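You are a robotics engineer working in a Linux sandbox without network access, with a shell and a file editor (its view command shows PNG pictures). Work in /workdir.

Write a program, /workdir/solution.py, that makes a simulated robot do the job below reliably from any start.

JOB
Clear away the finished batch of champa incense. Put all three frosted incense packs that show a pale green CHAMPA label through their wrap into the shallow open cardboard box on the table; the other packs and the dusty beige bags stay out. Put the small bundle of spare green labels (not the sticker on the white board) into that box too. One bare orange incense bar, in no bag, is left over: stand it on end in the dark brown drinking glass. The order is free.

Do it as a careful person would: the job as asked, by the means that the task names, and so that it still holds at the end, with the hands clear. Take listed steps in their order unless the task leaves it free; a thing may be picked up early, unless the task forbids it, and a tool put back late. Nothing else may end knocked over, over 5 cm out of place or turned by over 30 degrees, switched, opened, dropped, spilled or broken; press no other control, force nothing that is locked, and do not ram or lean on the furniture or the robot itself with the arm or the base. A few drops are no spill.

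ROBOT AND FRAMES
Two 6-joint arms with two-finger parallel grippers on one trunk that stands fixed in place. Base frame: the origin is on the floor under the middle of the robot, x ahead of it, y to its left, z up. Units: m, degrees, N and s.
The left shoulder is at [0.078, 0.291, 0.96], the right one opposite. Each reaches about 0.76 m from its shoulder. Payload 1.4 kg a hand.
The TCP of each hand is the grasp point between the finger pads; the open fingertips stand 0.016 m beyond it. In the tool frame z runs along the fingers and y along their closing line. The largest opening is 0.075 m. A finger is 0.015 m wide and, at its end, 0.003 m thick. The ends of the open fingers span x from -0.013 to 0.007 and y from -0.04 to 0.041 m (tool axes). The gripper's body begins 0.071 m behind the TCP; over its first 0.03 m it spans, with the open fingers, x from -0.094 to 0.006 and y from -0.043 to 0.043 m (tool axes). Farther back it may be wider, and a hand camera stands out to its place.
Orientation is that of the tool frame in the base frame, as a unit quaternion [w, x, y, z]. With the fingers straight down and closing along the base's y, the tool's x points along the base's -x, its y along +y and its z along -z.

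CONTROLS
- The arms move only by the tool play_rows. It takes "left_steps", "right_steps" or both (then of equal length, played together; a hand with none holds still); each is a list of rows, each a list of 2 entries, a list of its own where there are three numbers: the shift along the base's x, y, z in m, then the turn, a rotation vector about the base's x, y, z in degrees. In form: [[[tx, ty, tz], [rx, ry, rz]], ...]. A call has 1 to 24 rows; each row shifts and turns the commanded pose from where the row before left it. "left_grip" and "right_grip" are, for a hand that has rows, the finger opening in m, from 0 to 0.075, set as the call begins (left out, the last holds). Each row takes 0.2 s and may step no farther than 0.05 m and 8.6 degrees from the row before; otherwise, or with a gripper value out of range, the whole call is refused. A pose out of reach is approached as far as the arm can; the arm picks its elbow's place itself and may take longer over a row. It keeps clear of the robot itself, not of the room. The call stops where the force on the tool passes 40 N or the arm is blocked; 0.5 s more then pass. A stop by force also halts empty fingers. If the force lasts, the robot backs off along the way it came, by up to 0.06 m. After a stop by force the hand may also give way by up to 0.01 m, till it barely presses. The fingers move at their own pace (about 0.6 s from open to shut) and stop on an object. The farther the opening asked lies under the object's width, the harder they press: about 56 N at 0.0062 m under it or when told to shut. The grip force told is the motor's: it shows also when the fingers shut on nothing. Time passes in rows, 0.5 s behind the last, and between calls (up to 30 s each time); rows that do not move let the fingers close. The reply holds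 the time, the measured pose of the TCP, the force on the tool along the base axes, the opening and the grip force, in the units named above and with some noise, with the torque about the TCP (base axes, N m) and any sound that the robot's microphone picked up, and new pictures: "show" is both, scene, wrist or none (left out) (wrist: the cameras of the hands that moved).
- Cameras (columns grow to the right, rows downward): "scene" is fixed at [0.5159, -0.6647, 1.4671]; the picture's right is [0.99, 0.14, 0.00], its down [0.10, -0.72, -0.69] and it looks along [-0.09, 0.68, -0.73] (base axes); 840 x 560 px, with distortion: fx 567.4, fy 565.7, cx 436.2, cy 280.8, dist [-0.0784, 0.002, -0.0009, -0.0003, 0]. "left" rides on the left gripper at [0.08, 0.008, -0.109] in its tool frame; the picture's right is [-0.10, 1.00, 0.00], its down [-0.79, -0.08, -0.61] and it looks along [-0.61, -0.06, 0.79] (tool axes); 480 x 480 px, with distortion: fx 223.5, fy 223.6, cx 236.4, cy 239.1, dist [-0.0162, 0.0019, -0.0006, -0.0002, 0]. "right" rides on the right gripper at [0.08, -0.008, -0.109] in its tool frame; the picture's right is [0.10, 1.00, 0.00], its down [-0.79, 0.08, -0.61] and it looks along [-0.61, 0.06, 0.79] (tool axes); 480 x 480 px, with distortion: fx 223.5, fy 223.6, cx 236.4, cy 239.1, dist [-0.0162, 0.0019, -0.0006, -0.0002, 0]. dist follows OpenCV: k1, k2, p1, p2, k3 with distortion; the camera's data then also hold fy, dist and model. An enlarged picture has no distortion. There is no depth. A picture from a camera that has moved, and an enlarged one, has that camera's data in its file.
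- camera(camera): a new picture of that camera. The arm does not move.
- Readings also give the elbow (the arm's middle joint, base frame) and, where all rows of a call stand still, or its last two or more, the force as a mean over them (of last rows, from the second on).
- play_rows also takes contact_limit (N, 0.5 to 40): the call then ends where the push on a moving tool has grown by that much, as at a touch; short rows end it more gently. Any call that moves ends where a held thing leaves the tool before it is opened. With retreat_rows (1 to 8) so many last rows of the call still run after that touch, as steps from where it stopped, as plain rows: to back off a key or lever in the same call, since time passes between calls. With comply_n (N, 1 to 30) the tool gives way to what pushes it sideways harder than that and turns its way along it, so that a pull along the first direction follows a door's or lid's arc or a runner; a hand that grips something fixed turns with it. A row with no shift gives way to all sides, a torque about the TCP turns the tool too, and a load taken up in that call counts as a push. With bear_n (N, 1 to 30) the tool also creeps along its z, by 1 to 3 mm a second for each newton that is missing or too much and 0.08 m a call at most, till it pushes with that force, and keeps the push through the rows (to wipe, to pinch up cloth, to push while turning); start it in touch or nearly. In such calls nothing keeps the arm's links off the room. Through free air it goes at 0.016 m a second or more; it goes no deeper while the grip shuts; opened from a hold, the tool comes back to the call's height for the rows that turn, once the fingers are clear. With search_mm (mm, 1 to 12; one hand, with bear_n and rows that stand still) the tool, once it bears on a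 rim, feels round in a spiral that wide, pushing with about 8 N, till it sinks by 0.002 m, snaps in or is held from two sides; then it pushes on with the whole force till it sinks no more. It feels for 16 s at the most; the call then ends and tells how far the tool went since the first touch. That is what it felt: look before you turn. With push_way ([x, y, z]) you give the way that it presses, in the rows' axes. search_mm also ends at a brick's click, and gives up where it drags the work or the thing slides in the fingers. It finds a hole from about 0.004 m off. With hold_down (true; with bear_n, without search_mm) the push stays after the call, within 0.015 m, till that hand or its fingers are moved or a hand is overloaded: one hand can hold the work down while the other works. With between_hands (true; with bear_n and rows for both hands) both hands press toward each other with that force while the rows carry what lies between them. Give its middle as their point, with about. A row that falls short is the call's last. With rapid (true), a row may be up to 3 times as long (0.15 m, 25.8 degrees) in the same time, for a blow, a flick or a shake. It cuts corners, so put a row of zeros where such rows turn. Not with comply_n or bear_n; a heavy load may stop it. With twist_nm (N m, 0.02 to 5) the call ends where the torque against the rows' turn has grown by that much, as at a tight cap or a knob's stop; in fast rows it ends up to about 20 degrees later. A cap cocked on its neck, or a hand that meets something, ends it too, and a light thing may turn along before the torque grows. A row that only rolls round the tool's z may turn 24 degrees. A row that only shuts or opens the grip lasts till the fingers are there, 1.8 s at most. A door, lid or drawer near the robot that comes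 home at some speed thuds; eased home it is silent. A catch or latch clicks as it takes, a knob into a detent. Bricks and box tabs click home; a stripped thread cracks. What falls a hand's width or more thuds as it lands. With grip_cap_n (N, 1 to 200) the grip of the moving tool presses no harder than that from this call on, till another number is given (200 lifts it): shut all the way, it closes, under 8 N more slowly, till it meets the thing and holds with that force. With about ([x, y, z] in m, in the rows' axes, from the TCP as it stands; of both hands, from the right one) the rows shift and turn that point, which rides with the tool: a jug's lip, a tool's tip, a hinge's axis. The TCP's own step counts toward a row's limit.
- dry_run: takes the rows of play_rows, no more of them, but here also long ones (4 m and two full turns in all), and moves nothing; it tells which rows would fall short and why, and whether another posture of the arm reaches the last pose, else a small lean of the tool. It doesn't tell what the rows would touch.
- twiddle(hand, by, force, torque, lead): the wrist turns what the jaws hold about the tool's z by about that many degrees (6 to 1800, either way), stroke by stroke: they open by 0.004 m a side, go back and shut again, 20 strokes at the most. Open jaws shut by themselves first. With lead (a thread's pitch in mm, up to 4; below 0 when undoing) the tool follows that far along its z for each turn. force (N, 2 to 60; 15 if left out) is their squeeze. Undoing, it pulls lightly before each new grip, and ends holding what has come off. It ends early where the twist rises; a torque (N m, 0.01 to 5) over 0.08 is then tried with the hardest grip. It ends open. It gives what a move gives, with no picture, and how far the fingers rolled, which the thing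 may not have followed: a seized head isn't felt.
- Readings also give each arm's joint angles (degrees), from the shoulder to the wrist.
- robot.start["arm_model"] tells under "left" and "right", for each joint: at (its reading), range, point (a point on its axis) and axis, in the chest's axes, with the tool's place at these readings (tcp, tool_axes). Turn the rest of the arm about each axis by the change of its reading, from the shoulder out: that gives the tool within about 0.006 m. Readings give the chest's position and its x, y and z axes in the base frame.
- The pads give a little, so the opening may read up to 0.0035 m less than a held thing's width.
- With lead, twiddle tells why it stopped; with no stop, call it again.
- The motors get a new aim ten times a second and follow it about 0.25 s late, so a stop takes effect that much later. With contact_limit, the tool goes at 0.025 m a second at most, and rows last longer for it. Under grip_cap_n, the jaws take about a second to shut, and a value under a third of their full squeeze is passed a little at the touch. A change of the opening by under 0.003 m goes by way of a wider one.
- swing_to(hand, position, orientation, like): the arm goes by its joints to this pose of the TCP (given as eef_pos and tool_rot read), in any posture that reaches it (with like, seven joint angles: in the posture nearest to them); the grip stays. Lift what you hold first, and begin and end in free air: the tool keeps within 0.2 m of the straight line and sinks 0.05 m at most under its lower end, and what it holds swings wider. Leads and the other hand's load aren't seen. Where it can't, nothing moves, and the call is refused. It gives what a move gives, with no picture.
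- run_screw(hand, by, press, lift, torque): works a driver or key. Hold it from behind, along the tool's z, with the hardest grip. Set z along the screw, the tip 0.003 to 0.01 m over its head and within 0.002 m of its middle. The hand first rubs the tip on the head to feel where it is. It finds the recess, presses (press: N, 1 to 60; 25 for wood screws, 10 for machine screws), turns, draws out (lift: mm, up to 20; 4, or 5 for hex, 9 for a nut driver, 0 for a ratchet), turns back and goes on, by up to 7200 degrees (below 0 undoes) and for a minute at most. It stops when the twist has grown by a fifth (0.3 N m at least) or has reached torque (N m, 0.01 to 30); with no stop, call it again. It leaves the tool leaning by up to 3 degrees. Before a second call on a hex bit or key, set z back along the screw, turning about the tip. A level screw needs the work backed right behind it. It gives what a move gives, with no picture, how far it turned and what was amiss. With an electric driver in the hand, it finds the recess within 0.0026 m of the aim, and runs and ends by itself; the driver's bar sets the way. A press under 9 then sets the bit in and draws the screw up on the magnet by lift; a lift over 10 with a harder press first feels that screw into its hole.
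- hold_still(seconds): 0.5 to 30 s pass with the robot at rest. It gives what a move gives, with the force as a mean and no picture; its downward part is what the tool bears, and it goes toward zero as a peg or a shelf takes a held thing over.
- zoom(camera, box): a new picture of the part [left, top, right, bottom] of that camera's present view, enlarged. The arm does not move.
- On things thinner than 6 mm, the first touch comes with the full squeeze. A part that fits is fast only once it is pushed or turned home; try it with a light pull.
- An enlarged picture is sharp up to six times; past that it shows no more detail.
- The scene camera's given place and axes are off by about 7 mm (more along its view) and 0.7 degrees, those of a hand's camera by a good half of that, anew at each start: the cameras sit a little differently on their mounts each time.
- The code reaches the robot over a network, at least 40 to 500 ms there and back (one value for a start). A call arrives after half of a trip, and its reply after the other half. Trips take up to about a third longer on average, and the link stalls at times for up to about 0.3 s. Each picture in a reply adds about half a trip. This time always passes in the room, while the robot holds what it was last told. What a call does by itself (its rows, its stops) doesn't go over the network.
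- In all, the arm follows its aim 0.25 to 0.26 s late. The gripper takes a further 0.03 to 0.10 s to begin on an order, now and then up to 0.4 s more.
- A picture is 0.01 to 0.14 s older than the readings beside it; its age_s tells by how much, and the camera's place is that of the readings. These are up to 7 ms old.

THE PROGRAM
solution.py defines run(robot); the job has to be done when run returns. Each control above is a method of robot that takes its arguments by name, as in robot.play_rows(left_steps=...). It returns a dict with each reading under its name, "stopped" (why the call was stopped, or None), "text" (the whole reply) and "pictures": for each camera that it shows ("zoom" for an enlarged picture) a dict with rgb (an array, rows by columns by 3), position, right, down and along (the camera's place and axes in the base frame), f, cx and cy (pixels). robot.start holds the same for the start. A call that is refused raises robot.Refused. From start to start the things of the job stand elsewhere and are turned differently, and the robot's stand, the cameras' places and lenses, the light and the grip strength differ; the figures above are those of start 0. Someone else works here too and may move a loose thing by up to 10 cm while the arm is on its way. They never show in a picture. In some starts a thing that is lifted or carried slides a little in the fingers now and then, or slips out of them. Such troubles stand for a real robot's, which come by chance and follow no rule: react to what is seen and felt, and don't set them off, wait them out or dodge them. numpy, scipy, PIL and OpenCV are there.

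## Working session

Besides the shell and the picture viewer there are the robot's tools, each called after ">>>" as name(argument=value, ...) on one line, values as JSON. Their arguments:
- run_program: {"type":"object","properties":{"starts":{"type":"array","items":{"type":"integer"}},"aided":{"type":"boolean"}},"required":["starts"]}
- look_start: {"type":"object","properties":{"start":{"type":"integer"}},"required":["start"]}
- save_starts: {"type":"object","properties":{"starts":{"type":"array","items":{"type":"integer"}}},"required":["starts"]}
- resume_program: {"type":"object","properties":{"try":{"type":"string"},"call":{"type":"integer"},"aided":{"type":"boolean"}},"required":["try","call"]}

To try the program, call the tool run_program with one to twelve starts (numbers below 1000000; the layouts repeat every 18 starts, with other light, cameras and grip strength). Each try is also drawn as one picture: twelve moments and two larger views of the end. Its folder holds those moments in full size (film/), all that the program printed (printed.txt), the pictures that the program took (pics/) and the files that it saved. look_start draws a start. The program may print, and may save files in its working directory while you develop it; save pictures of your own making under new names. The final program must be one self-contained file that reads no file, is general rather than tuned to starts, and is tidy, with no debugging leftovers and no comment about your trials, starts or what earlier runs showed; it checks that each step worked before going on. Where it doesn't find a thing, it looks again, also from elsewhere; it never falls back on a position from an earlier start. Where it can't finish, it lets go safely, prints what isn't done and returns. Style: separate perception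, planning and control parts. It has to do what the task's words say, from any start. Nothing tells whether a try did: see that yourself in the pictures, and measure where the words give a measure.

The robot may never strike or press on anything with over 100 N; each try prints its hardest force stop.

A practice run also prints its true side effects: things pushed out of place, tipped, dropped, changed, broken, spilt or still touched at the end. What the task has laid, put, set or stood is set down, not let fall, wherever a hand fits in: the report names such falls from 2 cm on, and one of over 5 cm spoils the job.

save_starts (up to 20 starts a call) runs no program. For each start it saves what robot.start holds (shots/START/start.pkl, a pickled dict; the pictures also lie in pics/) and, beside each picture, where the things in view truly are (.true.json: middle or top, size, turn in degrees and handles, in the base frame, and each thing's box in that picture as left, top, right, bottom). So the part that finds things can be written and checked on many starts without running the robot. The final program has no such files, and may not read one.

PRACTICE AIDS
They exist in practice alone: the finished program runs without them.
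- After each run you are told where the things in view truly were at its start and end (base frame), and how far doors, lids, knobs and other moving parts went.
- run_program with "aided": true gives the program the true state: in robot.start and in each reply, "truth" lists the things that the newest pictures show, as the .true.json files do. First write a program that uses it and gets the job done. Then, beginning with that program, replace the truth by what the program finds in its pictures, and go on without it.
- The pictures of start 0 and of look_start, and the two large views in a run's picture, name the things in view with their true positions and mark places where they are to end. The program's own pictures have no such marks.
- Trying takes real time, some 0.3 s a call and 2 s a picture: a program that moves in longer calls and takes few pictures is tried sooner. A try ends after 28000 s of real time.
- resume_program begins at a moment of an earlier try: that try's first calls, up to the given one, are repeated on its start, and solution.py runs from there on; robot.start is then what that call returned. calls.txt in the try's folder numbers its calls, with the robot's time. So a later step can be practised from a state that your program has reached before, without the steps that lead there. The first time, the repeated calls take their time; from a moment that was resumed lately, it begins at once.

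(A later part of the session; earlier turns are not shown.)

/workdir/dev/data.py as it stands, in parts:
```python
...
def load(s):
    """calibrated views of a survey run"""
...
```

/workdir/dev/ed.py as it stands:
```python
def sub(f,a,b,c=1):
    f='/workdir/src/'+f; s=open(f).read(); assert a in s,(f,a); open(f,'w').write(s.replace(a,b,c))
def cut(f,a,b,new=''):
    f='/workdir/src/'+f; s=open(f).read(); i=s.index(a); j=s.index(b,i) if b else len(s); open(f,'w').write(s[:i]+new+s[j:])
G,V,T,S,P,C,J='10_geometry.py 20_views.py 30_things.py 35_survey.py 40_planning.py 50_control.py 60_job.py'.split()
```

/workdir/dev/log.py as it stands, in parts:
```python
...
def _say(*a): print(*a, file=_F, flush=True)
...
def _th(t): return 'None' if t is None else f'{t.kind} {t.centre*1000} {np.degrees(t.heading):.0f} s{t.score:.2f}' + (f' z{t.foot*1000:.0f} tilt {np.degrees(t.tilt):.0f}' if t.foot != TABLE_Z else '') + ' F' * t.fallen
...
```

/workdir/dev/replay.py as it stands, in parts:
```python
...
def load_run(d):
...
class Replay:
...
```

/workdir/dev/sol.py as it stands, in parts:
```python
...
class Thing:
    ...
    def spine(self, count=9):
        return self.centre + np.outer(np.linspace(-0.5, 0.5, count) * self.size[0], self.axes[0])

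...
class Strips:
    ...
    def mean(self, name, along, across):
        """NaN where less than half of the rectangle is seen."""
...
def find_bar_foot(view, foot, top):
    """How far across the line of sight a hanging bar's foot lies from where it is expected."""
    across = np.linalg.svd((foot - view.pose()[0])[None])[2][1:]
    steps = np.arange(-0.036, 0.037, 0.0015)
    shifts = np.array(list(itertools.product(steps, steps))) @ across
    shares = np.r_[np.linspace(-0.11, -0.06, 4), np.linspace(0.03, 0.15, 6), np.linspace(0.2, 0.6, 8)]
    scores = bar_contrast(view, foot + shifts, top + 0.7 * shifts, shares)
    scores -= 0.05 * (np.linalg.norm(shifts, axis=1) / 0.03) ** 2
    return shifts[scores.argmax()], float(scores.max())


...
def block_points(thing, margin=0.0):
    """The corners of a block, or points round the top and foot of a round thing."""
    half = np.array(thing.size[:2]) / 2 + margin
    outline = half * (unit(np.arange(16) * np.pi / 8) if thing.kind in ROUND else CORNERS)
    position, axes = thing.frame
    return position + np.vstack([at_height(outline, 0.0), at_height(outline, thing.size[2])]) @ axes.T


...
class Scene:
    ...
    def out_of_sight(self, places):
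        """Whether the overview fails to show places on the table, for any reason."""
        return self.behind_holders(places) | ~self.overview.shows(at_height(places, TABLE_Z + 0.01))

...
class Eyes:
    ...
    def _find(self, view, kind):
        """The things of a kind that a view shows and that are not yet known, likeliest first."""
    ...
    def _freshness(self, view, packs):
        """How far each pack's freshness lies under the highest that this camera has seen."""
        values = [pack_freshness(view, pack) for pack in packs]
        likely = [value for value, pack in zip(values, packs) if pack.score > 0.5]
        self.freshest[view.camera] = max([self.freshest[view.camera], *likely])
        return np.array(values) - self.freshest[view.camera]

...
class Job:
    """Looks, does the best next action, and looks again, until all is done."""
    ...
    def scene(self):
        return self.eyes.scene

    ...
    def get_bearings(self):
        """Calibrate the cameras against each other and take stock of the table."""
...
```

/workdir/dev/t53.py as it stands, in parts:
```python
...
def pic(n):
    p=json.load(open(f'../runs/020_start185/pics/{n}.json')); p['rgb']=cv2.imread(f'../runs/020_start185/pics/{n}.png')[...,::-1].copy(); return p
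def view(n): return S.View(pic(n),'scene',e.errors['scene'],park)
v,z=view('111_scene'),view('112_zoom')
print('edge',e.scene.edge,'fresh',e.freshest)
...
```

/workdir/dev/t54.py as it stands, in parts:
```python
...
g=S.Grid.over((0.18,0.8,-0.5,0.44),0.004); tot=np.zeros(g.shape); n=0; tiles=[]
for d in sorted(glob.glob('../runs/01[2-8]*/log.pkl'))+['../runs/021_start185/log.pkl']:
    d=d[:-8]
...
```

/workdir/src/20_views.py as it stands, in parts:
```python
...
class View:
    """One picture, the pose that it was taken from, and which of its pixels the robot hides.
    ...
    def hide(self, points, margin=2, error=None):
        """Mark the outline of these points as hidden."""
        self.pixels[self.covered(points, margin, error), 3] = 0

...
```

```bash
cd /workdir/dev; python build.py; cat > t56.py <<'EOF'
import json, cv2, numpy as np, sol as S
from dataclasses import replace
from replay import *
np.set_printoptions(precision=3,suppress=True)
log=load_run('021_start185'); r=Replay(log); job=S.Job(r); job.get_bearings(); e=job.eyes
park=log[3][2]
def pic(n):
    p=json.load(open(f'../runs/020_start185/pics/{n}.json')); p['rgb']=cv2.imread(f'../runs/020_start185/pics/{n}.png')[...,::-1].copy(); return p
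def view(n): return S.View(pic(n),'scene',e.errors['scene'],park)
v,z=view('111_scene'),view('112_zoom')
print('fresh',e.freshest)
print([ (t.kind,t.centre,round(t.score,2)) for t in e.scene.loose])
pack=[t for t in e.scene.loose if t.kind=='pack'][0]
e.scene.loose=[]; e.scene.overview=v
e.close_up=lambda view,points: z if view.camera=='scene' else view
print('no expectation',[(t.centre,np.degrees(t.heading),t.score) for t in e._find(v,'pack')])
e.scene.expected['pack']=replace(pack,centre=np.array([0.349,0.258]),heading=np.radians(-18))
print('expected',[(t.centre,np.degrees(t.heading),t.score) for t in e._find(v,'pack')])
print('out of sight', e.scene.out_of_sight(e.scene.expected['pack'].spine()).mean())
print(json.load(open('../runs/020_start185/pics/161_left.json')))
EOF
python t56.py; cat ../runs/020_start185/calls.txt | tail -30 | cut -c1-200; sed -n 1,140p ../src/20_views.py
```

```text
fresh {'scene': -0.07810449600219727, 'left': -0.01519012451171875, 'right': -0.009656429290771484}
[('pack', array([0.484, 0.15 ]), 0.86), ('pack', array([0.478, 0.113]), 0.83), ('pack', array([0.471, 0.192]), 0.81), ('bar', array([0.469, 0.021]), 0.88), ('bundle', array([0.69 , 0.136]), 0.91)]
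no expectation []
expected [(array([0.35 , 0.257]), np.float64(-18.249999999999996), 0.483600378036499)]
out of sight 0.4444444444444444
{'position': [0.168, 0.0016, 1.056], 'right': [0.0687, 0.9968, -0.0415], 'down': [0.673, -0.0156, 0.7395], 'along': [0.7364, -0.0788, -0.672], 'f': 223.5, 'cx': 236.4, 'cy': 239.1, 'fy': 223.6, 'dist': [-0.0162, 0.0019, -0.0006, -0.0002, 0], 'model': 'radial', 'age_s': 0.13}
135 321.5 s zoom
136 321.8 s zoom
137 322.1 s zoom
138 329.9 s play_rows
139 335.0 s play_rows
140 337.4 s zoom
141 337.6 s zoom
142 337.8 s zoom
143 338.1 s zoom
144 338.3 s zoom
145 344.2 s play_rows
146 348.6 s play_rows
147 351.1 s zoom
148 351.3 s zoom
149 351.6 s zoom
150 351.8 s zoom
151 352.1 s zoom
152 359.3 s play_rows
153 364.2 s play_rows
154 367.3 s zoom
155 367.5 s zoom
156 367.8 s zoom
157 368.1 s zoom
158 373.9 s play_rows
159 377.9 s play_rows
160 380.8 s zoom
161 381.1 s zoom
162 381.4 s zoom
163 381.7 s zoom
164 382.0 s zoom
# ======================================================================================
# Perception: pictures, their resampling onto level planes, and the cameras' true places
# ======================================================================================

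class Grid:
    """A raster over a level rectangle; rows run along its heading, columns to the left of it."""

    def __init__(self, centre, size, step, heading=0.0):
        self.step, self.heading = step, heading
        self.shape = tuple(int(round(s / step)) | 1 for s in size)
        self.centre = np.array(centre[:2], float)
        self.axes = np.array([unit(heading), unit(heading + np.pi / 2)])
        self.middle = (np.array(self.shape) - 1) / 2

    @classmethod
    def over(cls, area, step):
        x0, x1, y0, y1 = area
        return cls(((x0 + x1) / 2, (y0 + y1) / 2), (x1 - x0, y1 - y0), step)

    def place(self, cells):
        return self.centre + (np.asarray(cells) - self.middle) * self.step @ self.axes

    def cell(self, places):
        return (np.asarray(places)[..., :2] - self.centre) @ self.axes.T / self.step + self.middle

    def places(self):
        return self.place(np.moveaxis(np.indices(self.shape), 0, -1))


class View:
    """One picture, the pose that it was taken from, and which of its pixels the robot hides.

    `error` tells how far the camera truly lies from where it is read.  For the scene camera it is
    a rotation vector and a shift; for a hand's camera it is an offset of each joint of its arm.
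    """

    def __init__(self, picture, camera, error, reply):
        self.camera, self.error = camera, error
        self.focal = np.array([picture["f"], picture.get("fy", picture["f"])], float)
        self.middle = np.array([picture["cx"], picture["cy"]], float)
        self.distortion = list(picture.get("dist", [0, 0, 0, 0, 0]))
        self.read_origin = np.array(picture["position"], float)
        self.read_axes = np.array([picture["right"], picture["down"], picture["along"]], float).T
        if camera in HANDS:
            self.tool = read_pose(reply, camera)
            self.joints = arm_joints(camera, *self.tool)
        rgb = np.asarray(picture["rgb"], np.uint8)
        self.pixels = np.dstack([rgb, np.full(rgb.shape[:2], 255, np.uint8)])
        self._hide_robot(reply)

    def pose(self, error=None):
        """The camera's true origin and axes."""
        error = self.error if error is None else error
        if self.camera not in HANDS:
            return self.read_origin + error[3:], turn(error[:3]) @ self.read_axes
        position, axes = arm_pose(self.camera, self.joints + error)
        rotation = axes @ self.tool[1].T
        return position + rotation @ (self.read_origin - self.tool[0]), rotation @ self.read_axes

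    def project(self, points, error=None):
        origin, axes = self.pose(error)
        local = (np.asarray(points) - origin) @ axes
        depth = np.maximum(local[..., 2], 1e-4)
        x, y = local[..., 0] / depth, local[..., 1] / depth
        k1, k2, p1, p2, _ = self.distortion
        r2 = np.minimum(x * x + y * y, 3.0)
        gain = 1 + k1 * r2 + k2 * r2 * r2
        x, y = (x * gain + 2 * p1 * np.clip(x * y, -3, 3) + p2 * (r2 + 2 * np.minimum(x * x, 3)),
                y * gain + 2 * p2 * np.clip(x * y, -3, 3) + p1 * (r2 + 2 * np.minimum(y * y, 3)))
        return np.clip(np.stack([x, y], -1) * self.focal + self.middle, -9999, 9999)

    def sample(self, points, blur=0.0):
        """Colours at an array of points (two leading axes), and whether each is truly seen."""
        pixels = cv2.GaussianBlur(self.pixels, (0, 0), blur) if blur > 0.4 else self.pixels
        taken = cv2.remap(pixels, self.project(points).astype(np.float32), None, cv2.INTER_LINEAR)
        return taken[..., :3].astype(np.float32), taken[..., 3] > 240

    def shows(self, points):
        """Whether points are in the picture and not hidden."""
        pixels = np.moveaxis(self.project(points)[..., ::-1], -1, 0)
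        return ndimage.map_coordinates(self.pixels[..., 3], pixels, order=0) > 0

    def ortho(self, grid, z):
        """The picture as it would look from straight above if all lay at height z."""
        return self.sample(at_height(grid.places(), z), 0.4 * grid.step / self.pixel_size(grid.centre))

    def painted(self, values):
        """The same view with a grey picture of values from 0 to 1 in place of its own."""
        other = copy.copy(self)
        other.pixels = np.dstack([np.clip(255 * values, 0, 255).astype(np.uint8)] * 3 + [self.pixels[..., 3]])
        return other

    def pixel_size(self, place):
        origin, axes = self.pose()
        return max((at_height(place, TABLE_Z) - origin) @ axes[:, 2], 0.15) / self.focal[0]

    def hide(self, points, margin=2, error=None):
        """Mark the outline of these points as hidden."""
        self.pixels[self.covered(points, margin, error), 3] = 0

    def covered(self, points, margin, error=None):
        """The pixels within the outline of these points."""
        mask = np.zeros(self.pixels.shape[:2], np.uint8)
        hull = cv2.convexHull(self.project(np.reshape(points, (-1, 3)), error).astype(np.int32))
        cv2.fillConvexPoly(mask, hull, 1)
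        return cv2.polylines(mask, [hull], True, 1, 2 * margin) > 0

    def _hide_robot(self, reply):
        origin, axes = self.pose()
        circle = unit(np.arange(12) * np.pi / 6)
        for hand in HANDS:
            if hand == self.camera:
                position, tool = self.tool
                for side in (-1, 1):
                    rings = position + finger_rings(reply[hand + "_grip_width"], side) @ tool.T
                    for k in range(len(rings) - 1):
                        self.hide(rings[k:k + 2], int(0.045 * self.focal[0]), np.zeros(6))
                plate = np.array(list(itertools.product((-0.094, 0.01), (-0.06, 0.06), (-0.07, -0.1))))
                self.hide(position + plate @ tool.T, 8, np.zeros(6))
                continue
            for *centre, radius in arm_spheres(reply, hand):
                ray = centre - origin
                if ray @ axes[:, 2] > 1.2 * radius:
                    across = np.linalg.svd(ray[None])[2][1:]
                    self.hide(centre + 1.05 * radius * circle @ across)


def blur_seen(values, seen, sigma):
    """A Gaussian mean over the seen cells alone."""
    weight = cv2.GaussianBlur(seen.astype(np.float32), (0, 0), sigma) + 1e-4
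    if values.ndim == 3:
        seen, weight = seen[..., None], weight[..., None]
    return cv2.GaussianBlur((values * seen).astype(np.float32), (0, 0), sigma) / weight


def log_colour(rgb):
    return np.log(np.asarray(rgb, np.float32) + 6)


def texture(view, grid, z, bare):
```

```bash
cd /workdir/dev; cat log.py; cat slip.py; cat build.py
```

```text
import pickle as _pk, time as _tm, traceback as _tb, sys as _sys
np.set_printoptions(precision=0, suppress=True, linewidth=200)
_F = open('trace.txt', 'w')
def _say(*a): print(*a, file=_F, flush=True)
def _lean(r): return {**r, 'pictures': {c: {k: v for k, v in p.items() if k != 'rgb'} for c, p in r.get('pictures', {}).items()}}
class _Rec:
    def __init__(s, r):
        s.r = r; s.start = r.start; s.Refused = r.Refused; s.n = 0; s.f = open('log.pkl', 'wb'); _pk.dump(('start', {}, _lean(r.start)), s.f); s.t0 = _tm.time(); s.truth = r.start.get('truth'); s.last = r.start
    def __getattr__(s, name):
        def call(**k):
            t = _tm.time(); rep = getattr(s.r, name)(**k); s.n += 1; _pk.dump((name, k, _lean(rep)), s.f); s.f.flush()
            if name == 'play_rows':
                s.last = rep; h = 'left' if 'left_steps' in k else 'right'
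                _say(f'   #{s.n} {h} rows {len(k[h+"_steps"])} wall {_tm.time()-t:.0f}/{_tm.time()-s.t0:.0f} t {rep["clock"]} p', np.array(rep[h+'_eef_pos'])*1000, 'F', np.array(rep[h+'_force']), 'w', rep[h+'_grip_width'], (rep['stopped'] or '')[:90], 'SHORT' if any('out of reach' in x for x in rep) else '')
            return rep
        return call
def _th(t): return 'None' if t is None else f'{t.kind} {t.centre*1000} {np.degrees(t.heading):.0f} s{t.score:.2f}' + (f' z{t.foot*1000:.0f} tilt {np.degrees(t.tilt):.0f}' if t.foot != TABLE_Z else '') + ' F' * t.fallen
def _spy(owner, name, show):
    f = getattr(owner, name) if owner else globals()[name]
    def g(*a, **k):
        r = f(*a, **k); _say(name, show(r, *a)); return r
    setattr(owner, name, g) if owner else globals().__setitem__(name, g)
def _act(a):
    if a is None: return 'None'
    p, R = compose(a.thing.frame, a.grasp); q, S = compose(a.goal, a.grasp)
    return f"==== {a.kind} {_th(a.thing)} {a.hand} pitch {np.degrees(np.arcsin(-R[2,0])):.0f} at {p*1000} open {a.opening*1000:.0f} to {q*1000} cost {a.cost:.1f}"
_spy(Planner, 'next_action', lambda r, *a: _act(r))
_spy(Planner, 'new_goal', lambda r, *a: _act(r))
_spy(Eyes, 'survey', lambda r, e, *a: ' | '.join(map(_th, e.scene.things())))
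_spy(Eyes, 'calibrate', lambda r, e, *a: f'edge {e.scene.edge:.3f} ' + str([np.degrees(e.errors[h]).round(1).tolist() for h in HANDS]))
_loc = Registration.locate
def _locate(s, sc, v):
    e = v.error; r = _loc(s, sc, v); _say(f'locate n {r} shift {(arm_pose(v.camera, v.joints+v.error)[0]-arm_pose(v.camera, v.joints+e)[0])*1000} own {np.degrees(v.error-e).round(1).tolist()}'); return r
Registration.locate = _locate
_spy(None, 'find_fallen', lambda r, v, *a: f'{v.camera} {_th(r)}')
_spy(Eyes, 'confirm', lambda r, e, t, c, w, u: _th(r) + ' | wrist: ' + _th(refit(c, t, 0.03)) + f' like {likeness(t.view, c, t, 0.006):.2f} {likeness(t.view, w, t):.2f}')
_spy(Planner, 'lookout', lambda r, p, pl: f'{pl*1000} {r[0]} {r[1][0]*1000}')
_spy(Job, 'note', lambda r, j, t: f'!!!! {t}')
_spy(Eyes, 'find_holders', lambda r, e, vs: f'{_th(e.scene.box)} {_th(e.scene.glass)}')
_spy(Body, 'touch_down', lambda r, b, h, p, *a: f'height {r*1000:.1f} off {(b.pose(h)[0]-p[0])*1000}')
_spy(None, 'find_bar_foot', lambda r, v, f, t: f'{r[0]*1000} s{r[1]:.2f} expected foot {f*1000} top {t*1000}')
_spy(None, 'bar_in_glass', lambda r, *a: f'{r:.2f}')
_spy(None, 'covers_box_floor', lambda r, *a: r)
_run, _work = run, Job.work
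def _w(job):
    try: _work(job)
    except Exception: _say(_tb.format_exc()); raise
Job.work = _w
def run(robot): _run(_Rec(robot))
# practice only: lets go of the held thing at a random moment of some carries
_rng = np.random.default_rng()
_left = [2]; _plan = [None]
_carry0, _play0 = Job.carry, Body._play
def _carry(job, hand):
    first = job.held.hover > 0
    _plan[0] = None
    if first and _left[0] and _rng.random() < (0.15 if job.held.thing.fallen else 0.55 if job.held.kind == 'put' else 0.2):
        _plan[0] = dict(call=int(_rng.choice([1, 1, 1, 1, 1, 2])), n=0)
    try: return _carry0(job, hand)
    finally: _plan[0] = None
def _play(body, steps, grips, **o):
    p = _plan[0]
    if p is None: return _play0(body, steps, grips, **o)
    p['n'] += 1
    if p['n'] - 1 != p['call']: return _play0(body, steps, grips, **o)
    (hand, rows), = steps.items(); _plan[0] = None; _left[0] -= 1
    k = int(_rng.integers(1, max(2, len(rows) - 1)))
    _play0(body, {hand: rows[:k]}, {})
    _say('#### INJECT call', p['call'], 'row', k, 'of', len(rows))
    _play0(body, {hand: rows[k:k + 2] or [Body.STILL]}, {hand: min(body.width(hand) + 0.012, 0.075)})
    _play0(body, {hand: [Body.STILL]}, {hand: 0.0})
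    raise Trouble('it has slipped from the fingers')
Job.carry, Body._play = _carry, _play
Job.MOST_SETBACKS = 6
Job.MOST_ACTIONS = 18
import glob,sys
src=''.join(open(f).read() for f in sorted(glob.glob('/workdir/src/[0-9]*.py'))).rstrip()+'\n'
open('/workdir/dev/sol.py','w').write(src)
if len(sys.argv)>1:
    open('/workdir/solution.py','w').write(src+''.join('\n\n'+open('/workdir/dev/'+a).read() for a in sys.argv[1:] if a!='final'))
```

```bash
cd /workdir/dev; cat > mask.py <<'EOF'
# practice only: hides one pack from the scene camera
_hidden = []
_init0, _bear0 = View.__init__, Job.get_bearings
def _init(view, picture, camera, error, reply):
    _init0(view, picture, camera, error, reply)
    if camera == 'scene':
        for pts in _hidden: view.hide(pts)
View.__init__ = _init
def _bear(job):
    _bear0(job)
    packs = [t for t in job.scene.loose if t.kind == 'pack']
    t = max(packs, key=lambda p: min(np.linalg.norm(p.centre - q.centre) for q in packs if q is not p))
    _say('#### HIDE', _th(t))
    _hidden.append(block_points(t, 0.004))
    job.scene.loose.remove(t)
    job.scene.overview.hide(_hidden[0])
Job.get_bearings = _bear
Job.MOST_ACTIONS = 16
EOF
python - <<'EOF'
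from ed import *
sub(S,'''"""How far each pack's freshness lies under the highest that this camera has seen."""''','''"""Each pack's freshness less the highest that this camera has seen."""''')
EOF
python build.py log.py; (time python fake.py 22 25) 2>&1 | tail -15; python build.py log.py mask.py
```

```text
Another try is needed: the push has not moved it.

real	0m51.985s
user	0m52.450s
sys	0m1.024s
```

>>> run_program(starts=[152,144,166])

```text
start 152: the program ran to its end; ended at 310 s after 122 calls; force stops 0; side effects: none; picture: runs/022_start152/film.png
truly, at the start (base frame, m): incense bar middle [0.417, 0.062, 0.755], turned 122.0 degrees; tumbler top [0.638, 0.019, 0.754], turned -179.0 degrees; incense pack middle [0.478, 0.165, 0.757], turned -96.0 degrees; order box top [0.421, -0.167, 0.754], turned -109.0 degrees; incense pack middle [0.486, 0.202, 0.758], turned -97.0 degrees; bundle of champa labels middle [0.691, 0.198, 0.755], turned -100.0 degrees; incense pack middle [0.472, 0.242, 0.757], turned -97.0 degrees; tape strip middle [0.3, 0.085, 0.75], turned -90.0 degrees; open order box middle [0.421, -0.167, 0.785], turned -109.0 degrees; label slip middle [0.529, 0.115, 0.751]; incense pack middle [0.465, 0.313, 0.757], turned -107.0 degrees; incense pack middle [0.469, 0.352, 0.763], turned -106.0 degrees; incense pack middle [0.465, 0.392, 0.761], turned -106.0 degrees; dark brown glass tumbler middle [0.638, 0.019, 0.813], turned -179.0 degrees; packing tape roll middle [0.437, -0.421, 0.774], turned -90.0 degrees; sealed bundle of cellophane bags middle [0.454, 0.471, 0.752]
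truly, at the end (base frame, m): incense bar middle [0.65, 0.011, 0.839], turned 92.0 degrees; tumbler top [0.638, 0.019, 0.754], turned -179.0 degrees; incense pack middle [0.408, -0.196, 0.761], turned -109.0 degrees; order box top [0.421, -0.168, 0.754], turned -109.0 degrees; incense pack middle [0.417, -0.133, 0.762], turned -108.0 degrees; bundle of champa labels middle [0.366, -0.142, 0.775], turned 149.0 degrees; incense pack middle [0.404, -0.168, 0.783], turned -110.0 degrees; packing tape roll middle [0.437, -0.421, 0.774], turned -90.0 degrees; incense pack middle [0.465, 0.392, 0.761], turned -106.0 degrees; incense pack middle [0.469, 0.352, 0.763], turned -106.0 degrees; incense pack middle [0.465, 0.313, 0.757], turned -107.0 degrees; open order box middle [0.421, -0.168, 0.785], turned -109.0 degrees; new cellophane bag middle [0.488, -0.625, 0.75]; mobile phone middle [0.575, -0.515, 0.754], turned -82.0 degrees; new cellophane bag middle [0.488, -0.705, 0.75]

start 144: the program ran to its end; ended at 401 s after 164 calls; force stops 0; side effects: none; picture: runs/022_start144/film.png
truly, at the start (base frame, m): incense bar middle [0.47, 0.02, 0.755], turned -90.0 degrees; tumbler top [0.627, -0.043, 0.754], turned -157.0 degrees; incense pack middle [0.362, 0.083, 0.757], turned 84.0 degrees; order box top [0.414, -0.216, 0.754], turned -19.0 degrees; incense pack middle [0.486, 0.151, 0.758], turned -97.0 degrees; bundle of champa labels middle [0.686, 0.141, 0.755], turned 19.0 degrees; incense pack middle [0.472, 0.192, 0.757], turned -97.0 degrees; tape strip middle [0.3, -0.021, 0.75], turned -84.0 degrees; tape strip middle [0.3, 0.035, 0.75], turned -90.0 degrees; open order box middle [0.414, -0.216, 0.785], turned -19.0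 degrees; incense pack middle [0.465, 0.263, 0.757], turned -107.0 degrees; incense pack middle [0.469, 0.302, 0.763], turned -106.0 degrees; label slip middle [0.529, 0.065, 0.751]; incense pack middle [0.465, 0.342, 0.761], turned -106.0 degrees; sealed bundle of cellophane bags middle [0.454, 0.421, 0.752]; new cellophane bag middle [0.449, 0.427, 0.755]
truly, at the end (base frame, m): incense bar middle [0.63, -0.039, 0.839], turned 89.0 degrees; incense pack middle [0.425, -0.227, 0.776], turned 161.0 degrees; order box top [0.419, -0.219, 0.754], turned -19.0 degrees; incense pack middle [0.461, -0.237, 0.762], turned -25.0 degrees; bundle of champa labels middle [0.423, -0.229, 0.759], turned -22.0 degrees; incense pack middle [0.388, -0.211, 0.761], turned -22.0 degrees; packing tape roll middle [0.437, -0.471, 0.774], turned -90.0 degrees; new cellophane bag middle [0.449, 0.427, 0.755]; sealed bundle of cellophane bags middle [0.454, 0.421, 0.752]; crumpled empty bag middle [0.448, 0.552, 0.762]; incense pack middle [0.465, 0.342, 0.761], turned -106.0 degrees; open order box middle [0.419, -0.219, 0.785], turned -19.0 degrees; incense pack middle [0.469, 0.302, 0.763], turned -106.0 degrees; crumpled empty bag middle [0.509, 0.482, 0.757]; incense pack middle [0.465, 0.263, 0.757], turned -107.0 degrees; new cellophane bag middle [0.488, -0.675, 0.75]

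start 166: the program ran to its end; ended at 454 s after 152 calls; force stops 0; side effects: none; picture: runs/022_start166/film.png
truly, at the start (base frame, m): incense bar middle [0.34, 0.086, 0.755], turned 92.0 degrees; tumbler top [0.546, -0.064, 0.754], turned 3.0 degrees; incense pack middle [0.378, 0.165, 0.757], turned -96.0 degrees; order box top [0.356, -0.154, 0.754], turned 175.0 degrees; incense pack middle [0.386, 0.201, 0.758], turned -97.0 degrees; bundle of champa labels middle [0.592, 0.182, 0.755], turned 80.0 degrees; incense pack middle [0.372, 0.242, 0.757], turned -97.0 degrees; open order box middle [0.356, -0.154, 0.785], turned 175.0 degrees; tape strip middle [0.2, 0.085, 0.75], turned -90.0 degrees; tape strip middle [0.2, 0.029, 0.75], turned -84.0 degrees; label slip middle [0.429, 0.115, 0.75]; incense pack middle [0.365, 0.313, 0.757], turned -107.0 degrees; incense pack middle [0.369, 0.352, 0.763], turned -106.0 degrees; dark brown glass tumbler middle [0.546, -0.064, 0.813], turned 3.0 degrees; incense pack middle [0.365, 0.392, 0.761], turned -106.0 degrees; small steel bowl middle [0.56, 0.288, 0.77], turned -90.0 degrees
truly, at the end (base frame, m): incense bar middle [0.556, -0.075, 0.839], turned 25.0 degrees; incense pack middle [0.313, -0.14, 0.761], turned 172.0 degrees; order box top [0.357, -0.155, 0.754], turned 175.0 degrees; incense pack middle [0.39, -0.162, 0.762], turned -2.0 degrees; bundle of champa labels middle [0.345, -0.157, 0.768], turned 29.0 degrees; incense pack middle [0.36, -0.142, 0.78], turned 172.0 degrees; packing tape roll middle [0.337, -0.421, 0.774], turned -90.0 degrees; new cellophane bag middle [0.349, 0.477, 0.755]; sealed bundle of cellophane bags middle [0.354, 0.471, 0.752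]; incense pack middle [0.365, 0.392, 0.761], turned -106.0 degrees; incense pack middle [0.369, 0.352, 0.763], turned -106.0 degrees; incense pack middle [0.365, 0.313, 0.757], turned -107.0 degrees; crumpled empty bag middle [0.348, 0.602, 0.762]; crumpled empty bag middle [0.409, 0.532, 0.757]; new cellophane bag middle [0.388, -0.625, 0.75]; mobile phone middle [0.475, -0.515, 0.754], turned -82.0 degrees
```

```bash
cd /workdir/runs; for s in 152 144 166; do echo "--- $s"; cat 022_start$s/printed.txt; grep -E "HIDE|====|lookout|!!!!|survey|confirm" 022_start$s/trace.txt | cut -c1-260; done
```

```text
--- 152
survey box [ 415. -171.] -20 s0.67 | glass [635.   9.] 0 s0.79 | bowl [ 424. -435.] 0 s0.87 | bowl [662. 279.] 0 s0.86 | pack [487. 193.] -8 s0.85 | pack [480. 156.] -8 s0.81 | pack [475. 235.] -8 s0.73 | bar [415.  56.] 31 s0.90 | bundle [692. 186.] -11 s0.89
#### HIDE pack [475. 235.] -8 s0.73
next_action ==== put bar [415.  56.] 31 s0.90 left pitch -3 at [474.  91. 766.] open 46 to [624.   9. 907.] cost 2.2
confirm bar [416.  57.] 31 s0.90 | wrist: bar [417.  58.] 31 s0.70 like 0.74 -1.00
survey box [ 415. -170.] -20 s0.67 | glass [635.   9.] 0 s0.67 | bowl [ 426. -436.] 0 s0.87 | bowl [662. 279.] 0 s0.85 | pack [487. 193.] -8 s0.85 | pack [480. 156.] -8 s0.81 | bundle [692. 186.] -11 s0.89
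next_action ==== push pack [487. 193.] -8 s0.85 left pitch 25 at [590. 179. 766.] open 8 to [457. 197. 766.] cost 2.7
confirm pack [487. 193.] -8 s0.85 | wrist: pack [502. 193.] -8 s0.45 like 0.82 -1.00
survey box [ 415. -171.] -20 s0.67 | glass [635.   9.] 0 s0.67 | bowl [ 426. -436.] 0 s0.87 | bowl [662. 279.] 0 s0.85 | bundle [692. 186.] -11 s0.89 | pack [480. 156.] -7 s0.81 | pack [371. 207.] -7 s0.77
next_action ==== put pack [371. 207.] -7 s0.77 left pitch 27 at [341. 210. 766.] open 69 to [ 384. -127.  770.] cost 1.4
confirm pack [371. 207.] -7 s0.77 | wrist: pack [380. 207.] -7 s0.41 like 0.64 0.99
survey box [ 415. -170.] -20 s0.80 | glass [635.   9.] 0 s0.67 | bowl [ 424. -436.] 0 s0.87 | bowl [662. 279.] 0 s0.85 | bundle [692. 186.] -11 s0.89 | pack [480. 156.] -6 s0.89
next_action ==== shift pack [480. 156.] -6 s0.89 left pitch 3 at [477. 156. 766.] open 72 to [424.  34. 766.] cost 1.5
confirm pack [480. 156.] -6 s0.89 | wrist: pack [484. 156.] -7 s0.48 like 0.80 -1.00
survey box [ 415. -170.] -20 s0.78 | glass [635.   9.] 0 s0.67 | bowl [ 424. -436.] 0 s0.87 | bowl [662. 279.] 0 s0.85 | bundle [692. 186.] -11 s0.89 | pack [427.  32.] -8 s0.93
next_action ==== put pack [427.  32.] -8 s0.93 right pitch 9 at [423.  33. 766.] open 72 to [ 401. -198.  770.] cost 0.3
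confirm pack [427.  32.] -8 s0.93 | wrist: pack [425.  34.] -8 s0.53 like 0.86 0.86
survey box [ 415. -171.] -20 s0.78 | glass [635.   9.] 0 s0.67 | bowl [ 424. -436.] 0 s0.87 | bowl [662. 279.] 0 s0.85 | bundle [692. 186.] -11 s0.89
next_action ==== put bundle [692. 186.] -11 s0.89 left pitch 45 at [685. 186. 764.] open 49 to [ 368. -129.  782.] cost 7.7
confirm bundle [695. 187.] -11 s0.89 | wrist: bundle [702. 186.] -11 s0.56 like 0.84 -1.00
survey box [ 415. -171.] -20 s0.80 | glass [635.   9.] 0 s0.68 | bowl [ 426. -436.] 0 s0.87 | bowl [662. 279.] 0 s0.85
lookout [450. 100.] left [377. 100. 960.]
survey box [ 415. -171.] -20 s0.79 | glass [635.   9.] 0 s0.68 | bowl [ 426. -436.] 0 s0.87 | bowl [662. 279.] 0 s0.85 | pack [474. 237.] -7 s0.86
next_action ==== put pack [474. 237.] -7 s0.86 left pitch 39 at [455. 239. 765.] open 75 to [ 384. -160.  794.] cost 2.0
confirm pack [473. 232.] -4 s0.86 | wrist: pack [471. 233.] -4 s0.57 like 0.71 -1.00
survey box [ 415. -171.] -20 s0.77 | glass [635.   9.] 0 s0.68 | bowl [ 424. -436.] 0 s0.87 | bowl [662. 279.] 0 s0.85
--- 144
survey box [ 407. -219.] 71 s0.61 | glass [616. -47.] 0 s0.82 | bowl [ 421. -479.] 0 s0.90 | bowl [651. 232.] 0 s0.76 | pack [351.  78.] -5 s0.90 | pack [475. 147.] -6 s0.82 | pack [464. 189.] -6 s0.81 | bar [459.  16.] 0 s0.89 | bundle [673. 138.] -71 s0.85
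#### HIDE pack [351.  78.] -5 s0.90
next_action ==== shift bar [459.  16.] 0 s0.89 right pitch 15 at [454.  16. 766.] open 46 to [ 558. -321.  766.] cost 3.1
confirm bar [459.  17.] 0 s0.89 | wrist: bar [460.  17.] 0 s0.80 like 0.44 0.90
survey box [ 407. -219.] 71 s0.62 | glass [616. -47.] 0 s0.83 | bowl [ 421. -479.] 0 s0.90 | bowl [651. 232.] 0 s0.76 | pack [475. 147.] -6 s0.82 | pack [464. 189.] -6 s0.81 | bundle [673. 138.] -71 s0.85 | bar [ 559. -322.] 77 s0.89
next_action ==== put bar [ 559. -322.] 77 s0.89 right pitch -9 at [ 543. -389.  767.] open 46 to [605. -47. 908.] cost 1.8
confirm bar [ 559. -328.] 75 s0.89 | wrist: bar [ 558. -333.] 75 s0.77 like 0.75 0.98
survey box [ 407. -219.] 71 s0.62 | glass [616. -47.] 0 s0.71 | bowl [ 421. -479.] 0 s0.90 | bowl [651. 233.] 0 s0.75 | pack [475. 147.] -6 s0.82 | pack [464. 189.] -6 s0.81 | bundle [673. 138.] -71 s0.85
next_action ==== push pack [464. 189.] -6 s0.81 left pitch 20 at [568. 177. 766.] open 8 to [454. 190. 766.] cost 2.6
confirm pack [464. 189.] -6 s0.81 | wrist: None like 0.73 -1.00
survey box [ 407. -219.] 71 s0.62 | glass [616. -47.] 0 s0.70 | bowl [ 421. -480.] 0 s0.90 | bowl [651. 232.] 0 s0.76 | bundle [673. 138.] -71 s0.85 | pack [475. 147.] -6 s0.86 | pack [353. 202.] -5 s0.71
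next_action ==== shift pack [475. 147.] -6 s0.86 left pitch 3 at [472. 148. 766.] open 69 to [422.  10. 766.] cost 1.4
confirm pack [478. 146.] -6 s0.86 | wrist: pack [481. 146.] -6 s0.52 like 0.76 0.96
survey box [ 407. -219.] 71 s0.62 | glass [616. -47.] 0 s0.66 | bowl [ 421. -479.] 0 s0.90 | bowl [651. 232.] 0 s0.76 | bundle [673. 138.] -71 s0.85 | pack [419.   5.] -5 s0.90 | pack [353. 202.] -5 s0.70
next_action ==== put pack [419.   5.] -5 s0.90 right pitch 3 at [417.   5. 766.] open 69 to [ 435. -231.  770.] cost 0.2
confirm pack [419.   5.] -5 s0.90 | wrist: pack [421.   7.] -6 s0.40 like 0.83 0.96
survey box [ 408. -219.] 71 s0.76 | glass [616. -47.] 0 s0.70 | bowl [ 421. -479.] 0 s0.90 | bowl [651. 232.] 0 s0.76 | bundle [673. 138.] -71 s0.85 | pack [353. 202.] -5 s0.70
next_action ==== shift pack [353. 202.] -5 s0.70 left pitch 3 at [350. 202. 766.] open 75 to [435.  21. 766.] cost 1.8
confirm pack [352. 202.] -8 s0.70 | wrist: pack [351. 202.] -8 s0.66 like 0.72 0.95
survey box [ 407. -219.] 71 s0.77 | glass [616. -47.] 0 s0.69 | bowl [ 421. -479.] 0 s0.90 | bowl [651. 232.] 0 s0.76 | bundle [673. 138.] -71 s0.85 | pack [440.  17.] -3 s0.76
next_action ==== put pack [440.  17.] -3 s0.76 right pitch 9 at [437.  17. 766.] open 75 to [ 377. -213.  770.] cost 0.2
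confirm pack [439.  17.] -4 s0.76 | wrist: pack [437.  17.] -4 s0.59 like 0.77 0.96
survey box [ 413. -221.] 71 s0.81 | glass [617. -47.] 0 s0.71 | bowl [ 421. -479.] 0 s0.90 | bowl [651. 232.] 0 s0.75 | bundle [673. 138.] -71 s0.85
next_action ==== put bundle [673. 138.] -71 s0.85 left pitch 42 at [659. 133. 765.] open 58 to [ 386. -208.  783.] cost 5.4
confirm bundle [675. 138.] -71 s0.85 | wrist: bundle [682. 141.] -71 s0.59 like 0.84 0.90
survey box [ 413. -222.] 71 s0.76 | glass [616. -47.] 0 s0.71 | bowl [ 421. -479.] 0 s0.90 | bowl [651. 232.] 0 s0.77
lookout [450. 100.] left [415. 100. 960.]
survey box [ 413. -222.] 71 s0.75 | glass [616. -47.] 0 s0.70 | bowl [ 421. -479.] 0 s0.91 | bowl [651. 232.] 0 s0.77 | pack [353.  77.] -5 s0.80
next_action ==== put pack [353.  77.] -5 s0.80 right pitch 3 at [351.  77. 766.] open 72 to [ 412. -224.  795.] cost 1.3
confirm pack [352.  80.] -5 s0.80 | wrist: pack [350.  80.] -5 s0.95 like 0.68 -1.00
survey box [ 413. -221.] 71 s0.77 | glass [617. -47.] 0 s0.70 | bowl [ 421. -479.] 0 s0.90 | bowl [651. 232.] 0 s0.77
--- 166
survey box [ 358. -148.] 85 s0.50 | glass [543. -64.] 0 s0.69 | bowl [ 334. -415.] 0 s0.89 | bowl [557. 282.] 0 s0.77 | pack [380. 164.] -6 s0.92 | pack [385. 201.] -6 s0.81 | pack [374. 242.] -6 s0.75 | bar [340.  85.] 1 s0.86 | bundle [587. 181.] -11 s0.94
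#### HIDE pack [374. 242.] -6 s0.75
next_action ==== put bar [340.  85.] 1 s0.86 left pitch -3 at [408.  87. 766.] open 30 to [538. -55. 907.] cost 2.4
confirm bar [339.  85.] 1 s0.86 | wrist: bar [337.  85.] 1 s0.70 like 0.58 -1.00
survey box [ 358. -148.] 85 s0.52 | glass [543. -65.] 0 s0.69 | bowl [ 334. -415.] 0 s0.89 | bowl [558. 282.] 0 s0.76 | pack [380. 164.] -6 s0.92 | pack [385. 201.] -6 s0.81 | bundle [587. 181.] -11 s0.94
next_action ==== push pack [385. 201.] -6 s0.81 left pitch 5 at [491. 190. 766.] open 8 to [358. 204. 766.] cost 2.5
confirm pack [385. 201.] -6 s0.81 | wrist: pack [393. 198.] -6 s0.46 like 0.83 0.98
survey box [ 358. -148.] 85 s0.52 | glass [543. -65.] 0 s0.69 | bowl [ 334. -415.] 0 s0.89 | bowl [558. 282.] 0 s0.76 | bundle [587. 181.] -11 s0.94 | pack [379. 164.] -6 s0.92 | pack [262. 216.] -7 s0.79
next_action ==== put pack [379. 164.] -6 s0.92 left pitch 15 at [363. 166. 766.] open 72 to [ 330. -115.  770.] cost 0.5
confirm pack [379. 164.] -6 s0.92 | wrist: pack [377. 162.] -6 s0.55 like 0.83 0.90
survey box [ 358. -148.] 85 s0.52 | glass [543. -65.] 0 s0.69 | bowl [ 334. -415.] 0 s0.89 | bowl [557. 282.] 0 s0.76 | bundle [587. 181.] -11 s0.94 | pack [262. 216.] -7 s0.79
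next_action ==== shift pack [262. 216.] -7 s0.79 left pitch -9 at [262. 216. 767.] open 69 to [345.  97. 767.] cost 1.5
confirm pack [263. 214.] -6 s0.79 | wrist: pack [264. 214.] -6 s0.60 like 0.59 -1.00
survey box [ 358. -148.] 85 s0.52 | glass [543. -65.] 0 s0.69 | bowl [ 334. -415.] 0 s0.89 | bowl [557. 282.] 0 s0.76 | bundle [587. 181.] -11 s0.94 | pack [341.  98.] -26 s0.94
next_action ==== put pack [341.  98.] -26 s0.94 right pitch 3 at [339. 100. 766.] open 69 to [ 389. -153.  770.] cost 0.2
confirm pack [342.  98.] -27 s0.94 | wrist: pack [343.  97.] -27 s0.63 like 0.75 0.92
survey box [ 359. -148.] 85 s0.62 | glass [543. -65.] 0 s0.69 | bowl [ 334. -415.] 0 s0.90 | bowl [557. 282.] 0 s0.76 | bundle [587. 181.] -11 s0.94
next_action ==== put bundle [587. 181.] -11 s0.94 left pitch 21 at [582. 182. 766.] open 50 to [ 341. -142.  784.] cost 2.8
confirm bundle [591. 180.] -11 s0.94 | wrist: bundle [591. 180.] -11 s0.64 like 0.82 0.91
survey box [ 359. -148.] 85 s0.62 | glass [543. -65.] 0 s0.69 | bowl [ 334. -415.] 0 s0.90 | bowl [557. 282.] 0 s0.77
lookout [450. 100.] left [416. 109. 960.]
survey box [ 359. -148.] 85 s0.62 | glass [543. -65.] 0 s0.69 | bowl [ 334. -415.] 0 s0.90 | bowl [557. 282.] 0 s0.77
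lookout [ 420. -200.] right [ 385. -200.  960.]
survey box [ 359. -148.] 85 s0.62 | glass [543. -65.] 0 s0.69 | bowl [ 334. -415.] 0 s0.89 | bowl [557. 282.] 0 s0.77
lookout [620. -50.] right [ 508.  -80. 1000.]
survey box [ 359. -148.] 85 s0.62 | glass [543. -64.] 0 s0.69 | bowl [ 334. -415.] 0 s0.89 | bowl [557. 282.] 0 s0.76
lookout [550. 250.] left [477. 250. 960.]
survey box [ 359. -148.] 85 s0.62 | glass [543. -64.] 0 s0.70 | bowl [ 334. -415.] 0 s0.89 | bowl [557. 282.] 0 s0.77
lookout [350. 250.] left [315. 250. 960.]
survey box [ 359. -148.] 85 s0.62 | glass [543. -65.] 0 s0.70 | bowl [ 334. -415.] 0 s0.89 | bowl [557. 282.] 0 s0.77 | pack [371. 241.] -6 s0.75
next_action ==== put pack [371. 241.] -6 s0.75 left pitch 27 at [366. 241. 766.] open 65 to [ 360. -128.  795.] cost 1.9
confirm pack [372. 241.] -6 s0.75 | wrist: pack [375. 241.] -6 s0.60 like 0.80 -1.00
survey box [ 358. -158.] 85 s0.62 | glass [543. -64.] 0 s0.69 | bowl [ 334. -415.] 0 s0.89 | bowl [557. 282.] 0 s0.76
```

```bash
cd /workdir/dev; python build.py final; cd ..; awk 'length>120{print FILENAME": "FNR": "length}' solution.py; grep -n -i -E "debug|todo|xxx|trial|start [0-9]|run [0-9]|pickle|open\(|imwrite|truth" solution.py; python -m pyflakes solution.py 2>&1 | head; python - <<'EOF'
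import ast,re,collections
s=open('/workdir/solution.py').read(); t=ast.parse(s)
names=[n.name for n in ast.walk(t) if isinstance(n,(ast.FunctionDef,ast.ClassDef))]
for n in ast.walk(t):
    if isinstance(n,ast.Assign):
        for x in ast.walk(n.targets[0]):
            if isinstance(x,ast.Name) and x.id.isupper(): names.append(x.id)
for n in sorted(set(names)):
    if len(re.findall(r'\b'+n+r'\b',s))<2: print('unused',n)
EOF
wc -l solution.py; cat src/00_head.py; cp solution.py dev/final_c.py; cp -r src dev/src_023
```

```text
python3.13: No module named pyflakes
unused CLUTTER
unused FLAT
unused GLASS
unused TABLE
2162 solution.py
"""Clear away a batch of champa incense.

The three CHAMPA packs and the bundle of spare labels go into the cardboard box, and the bare
bar is stood on end in the glass.  The file has five parts: geometry, perception, planning,
control and the job itself.  Lengths are in metres and angles in radians unless a name says
otherwise; all poses are in the robot's base frame.
"""
import contextlib
import copy
import itertools
from dataclasses import dataclass, field, replace

import cv2
import numpy as np
from scipy import ndimage
from scipy.optimize import least_squares
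from scipy.spatial.transform import Rotation

cv2.setNumThreads(1)
```

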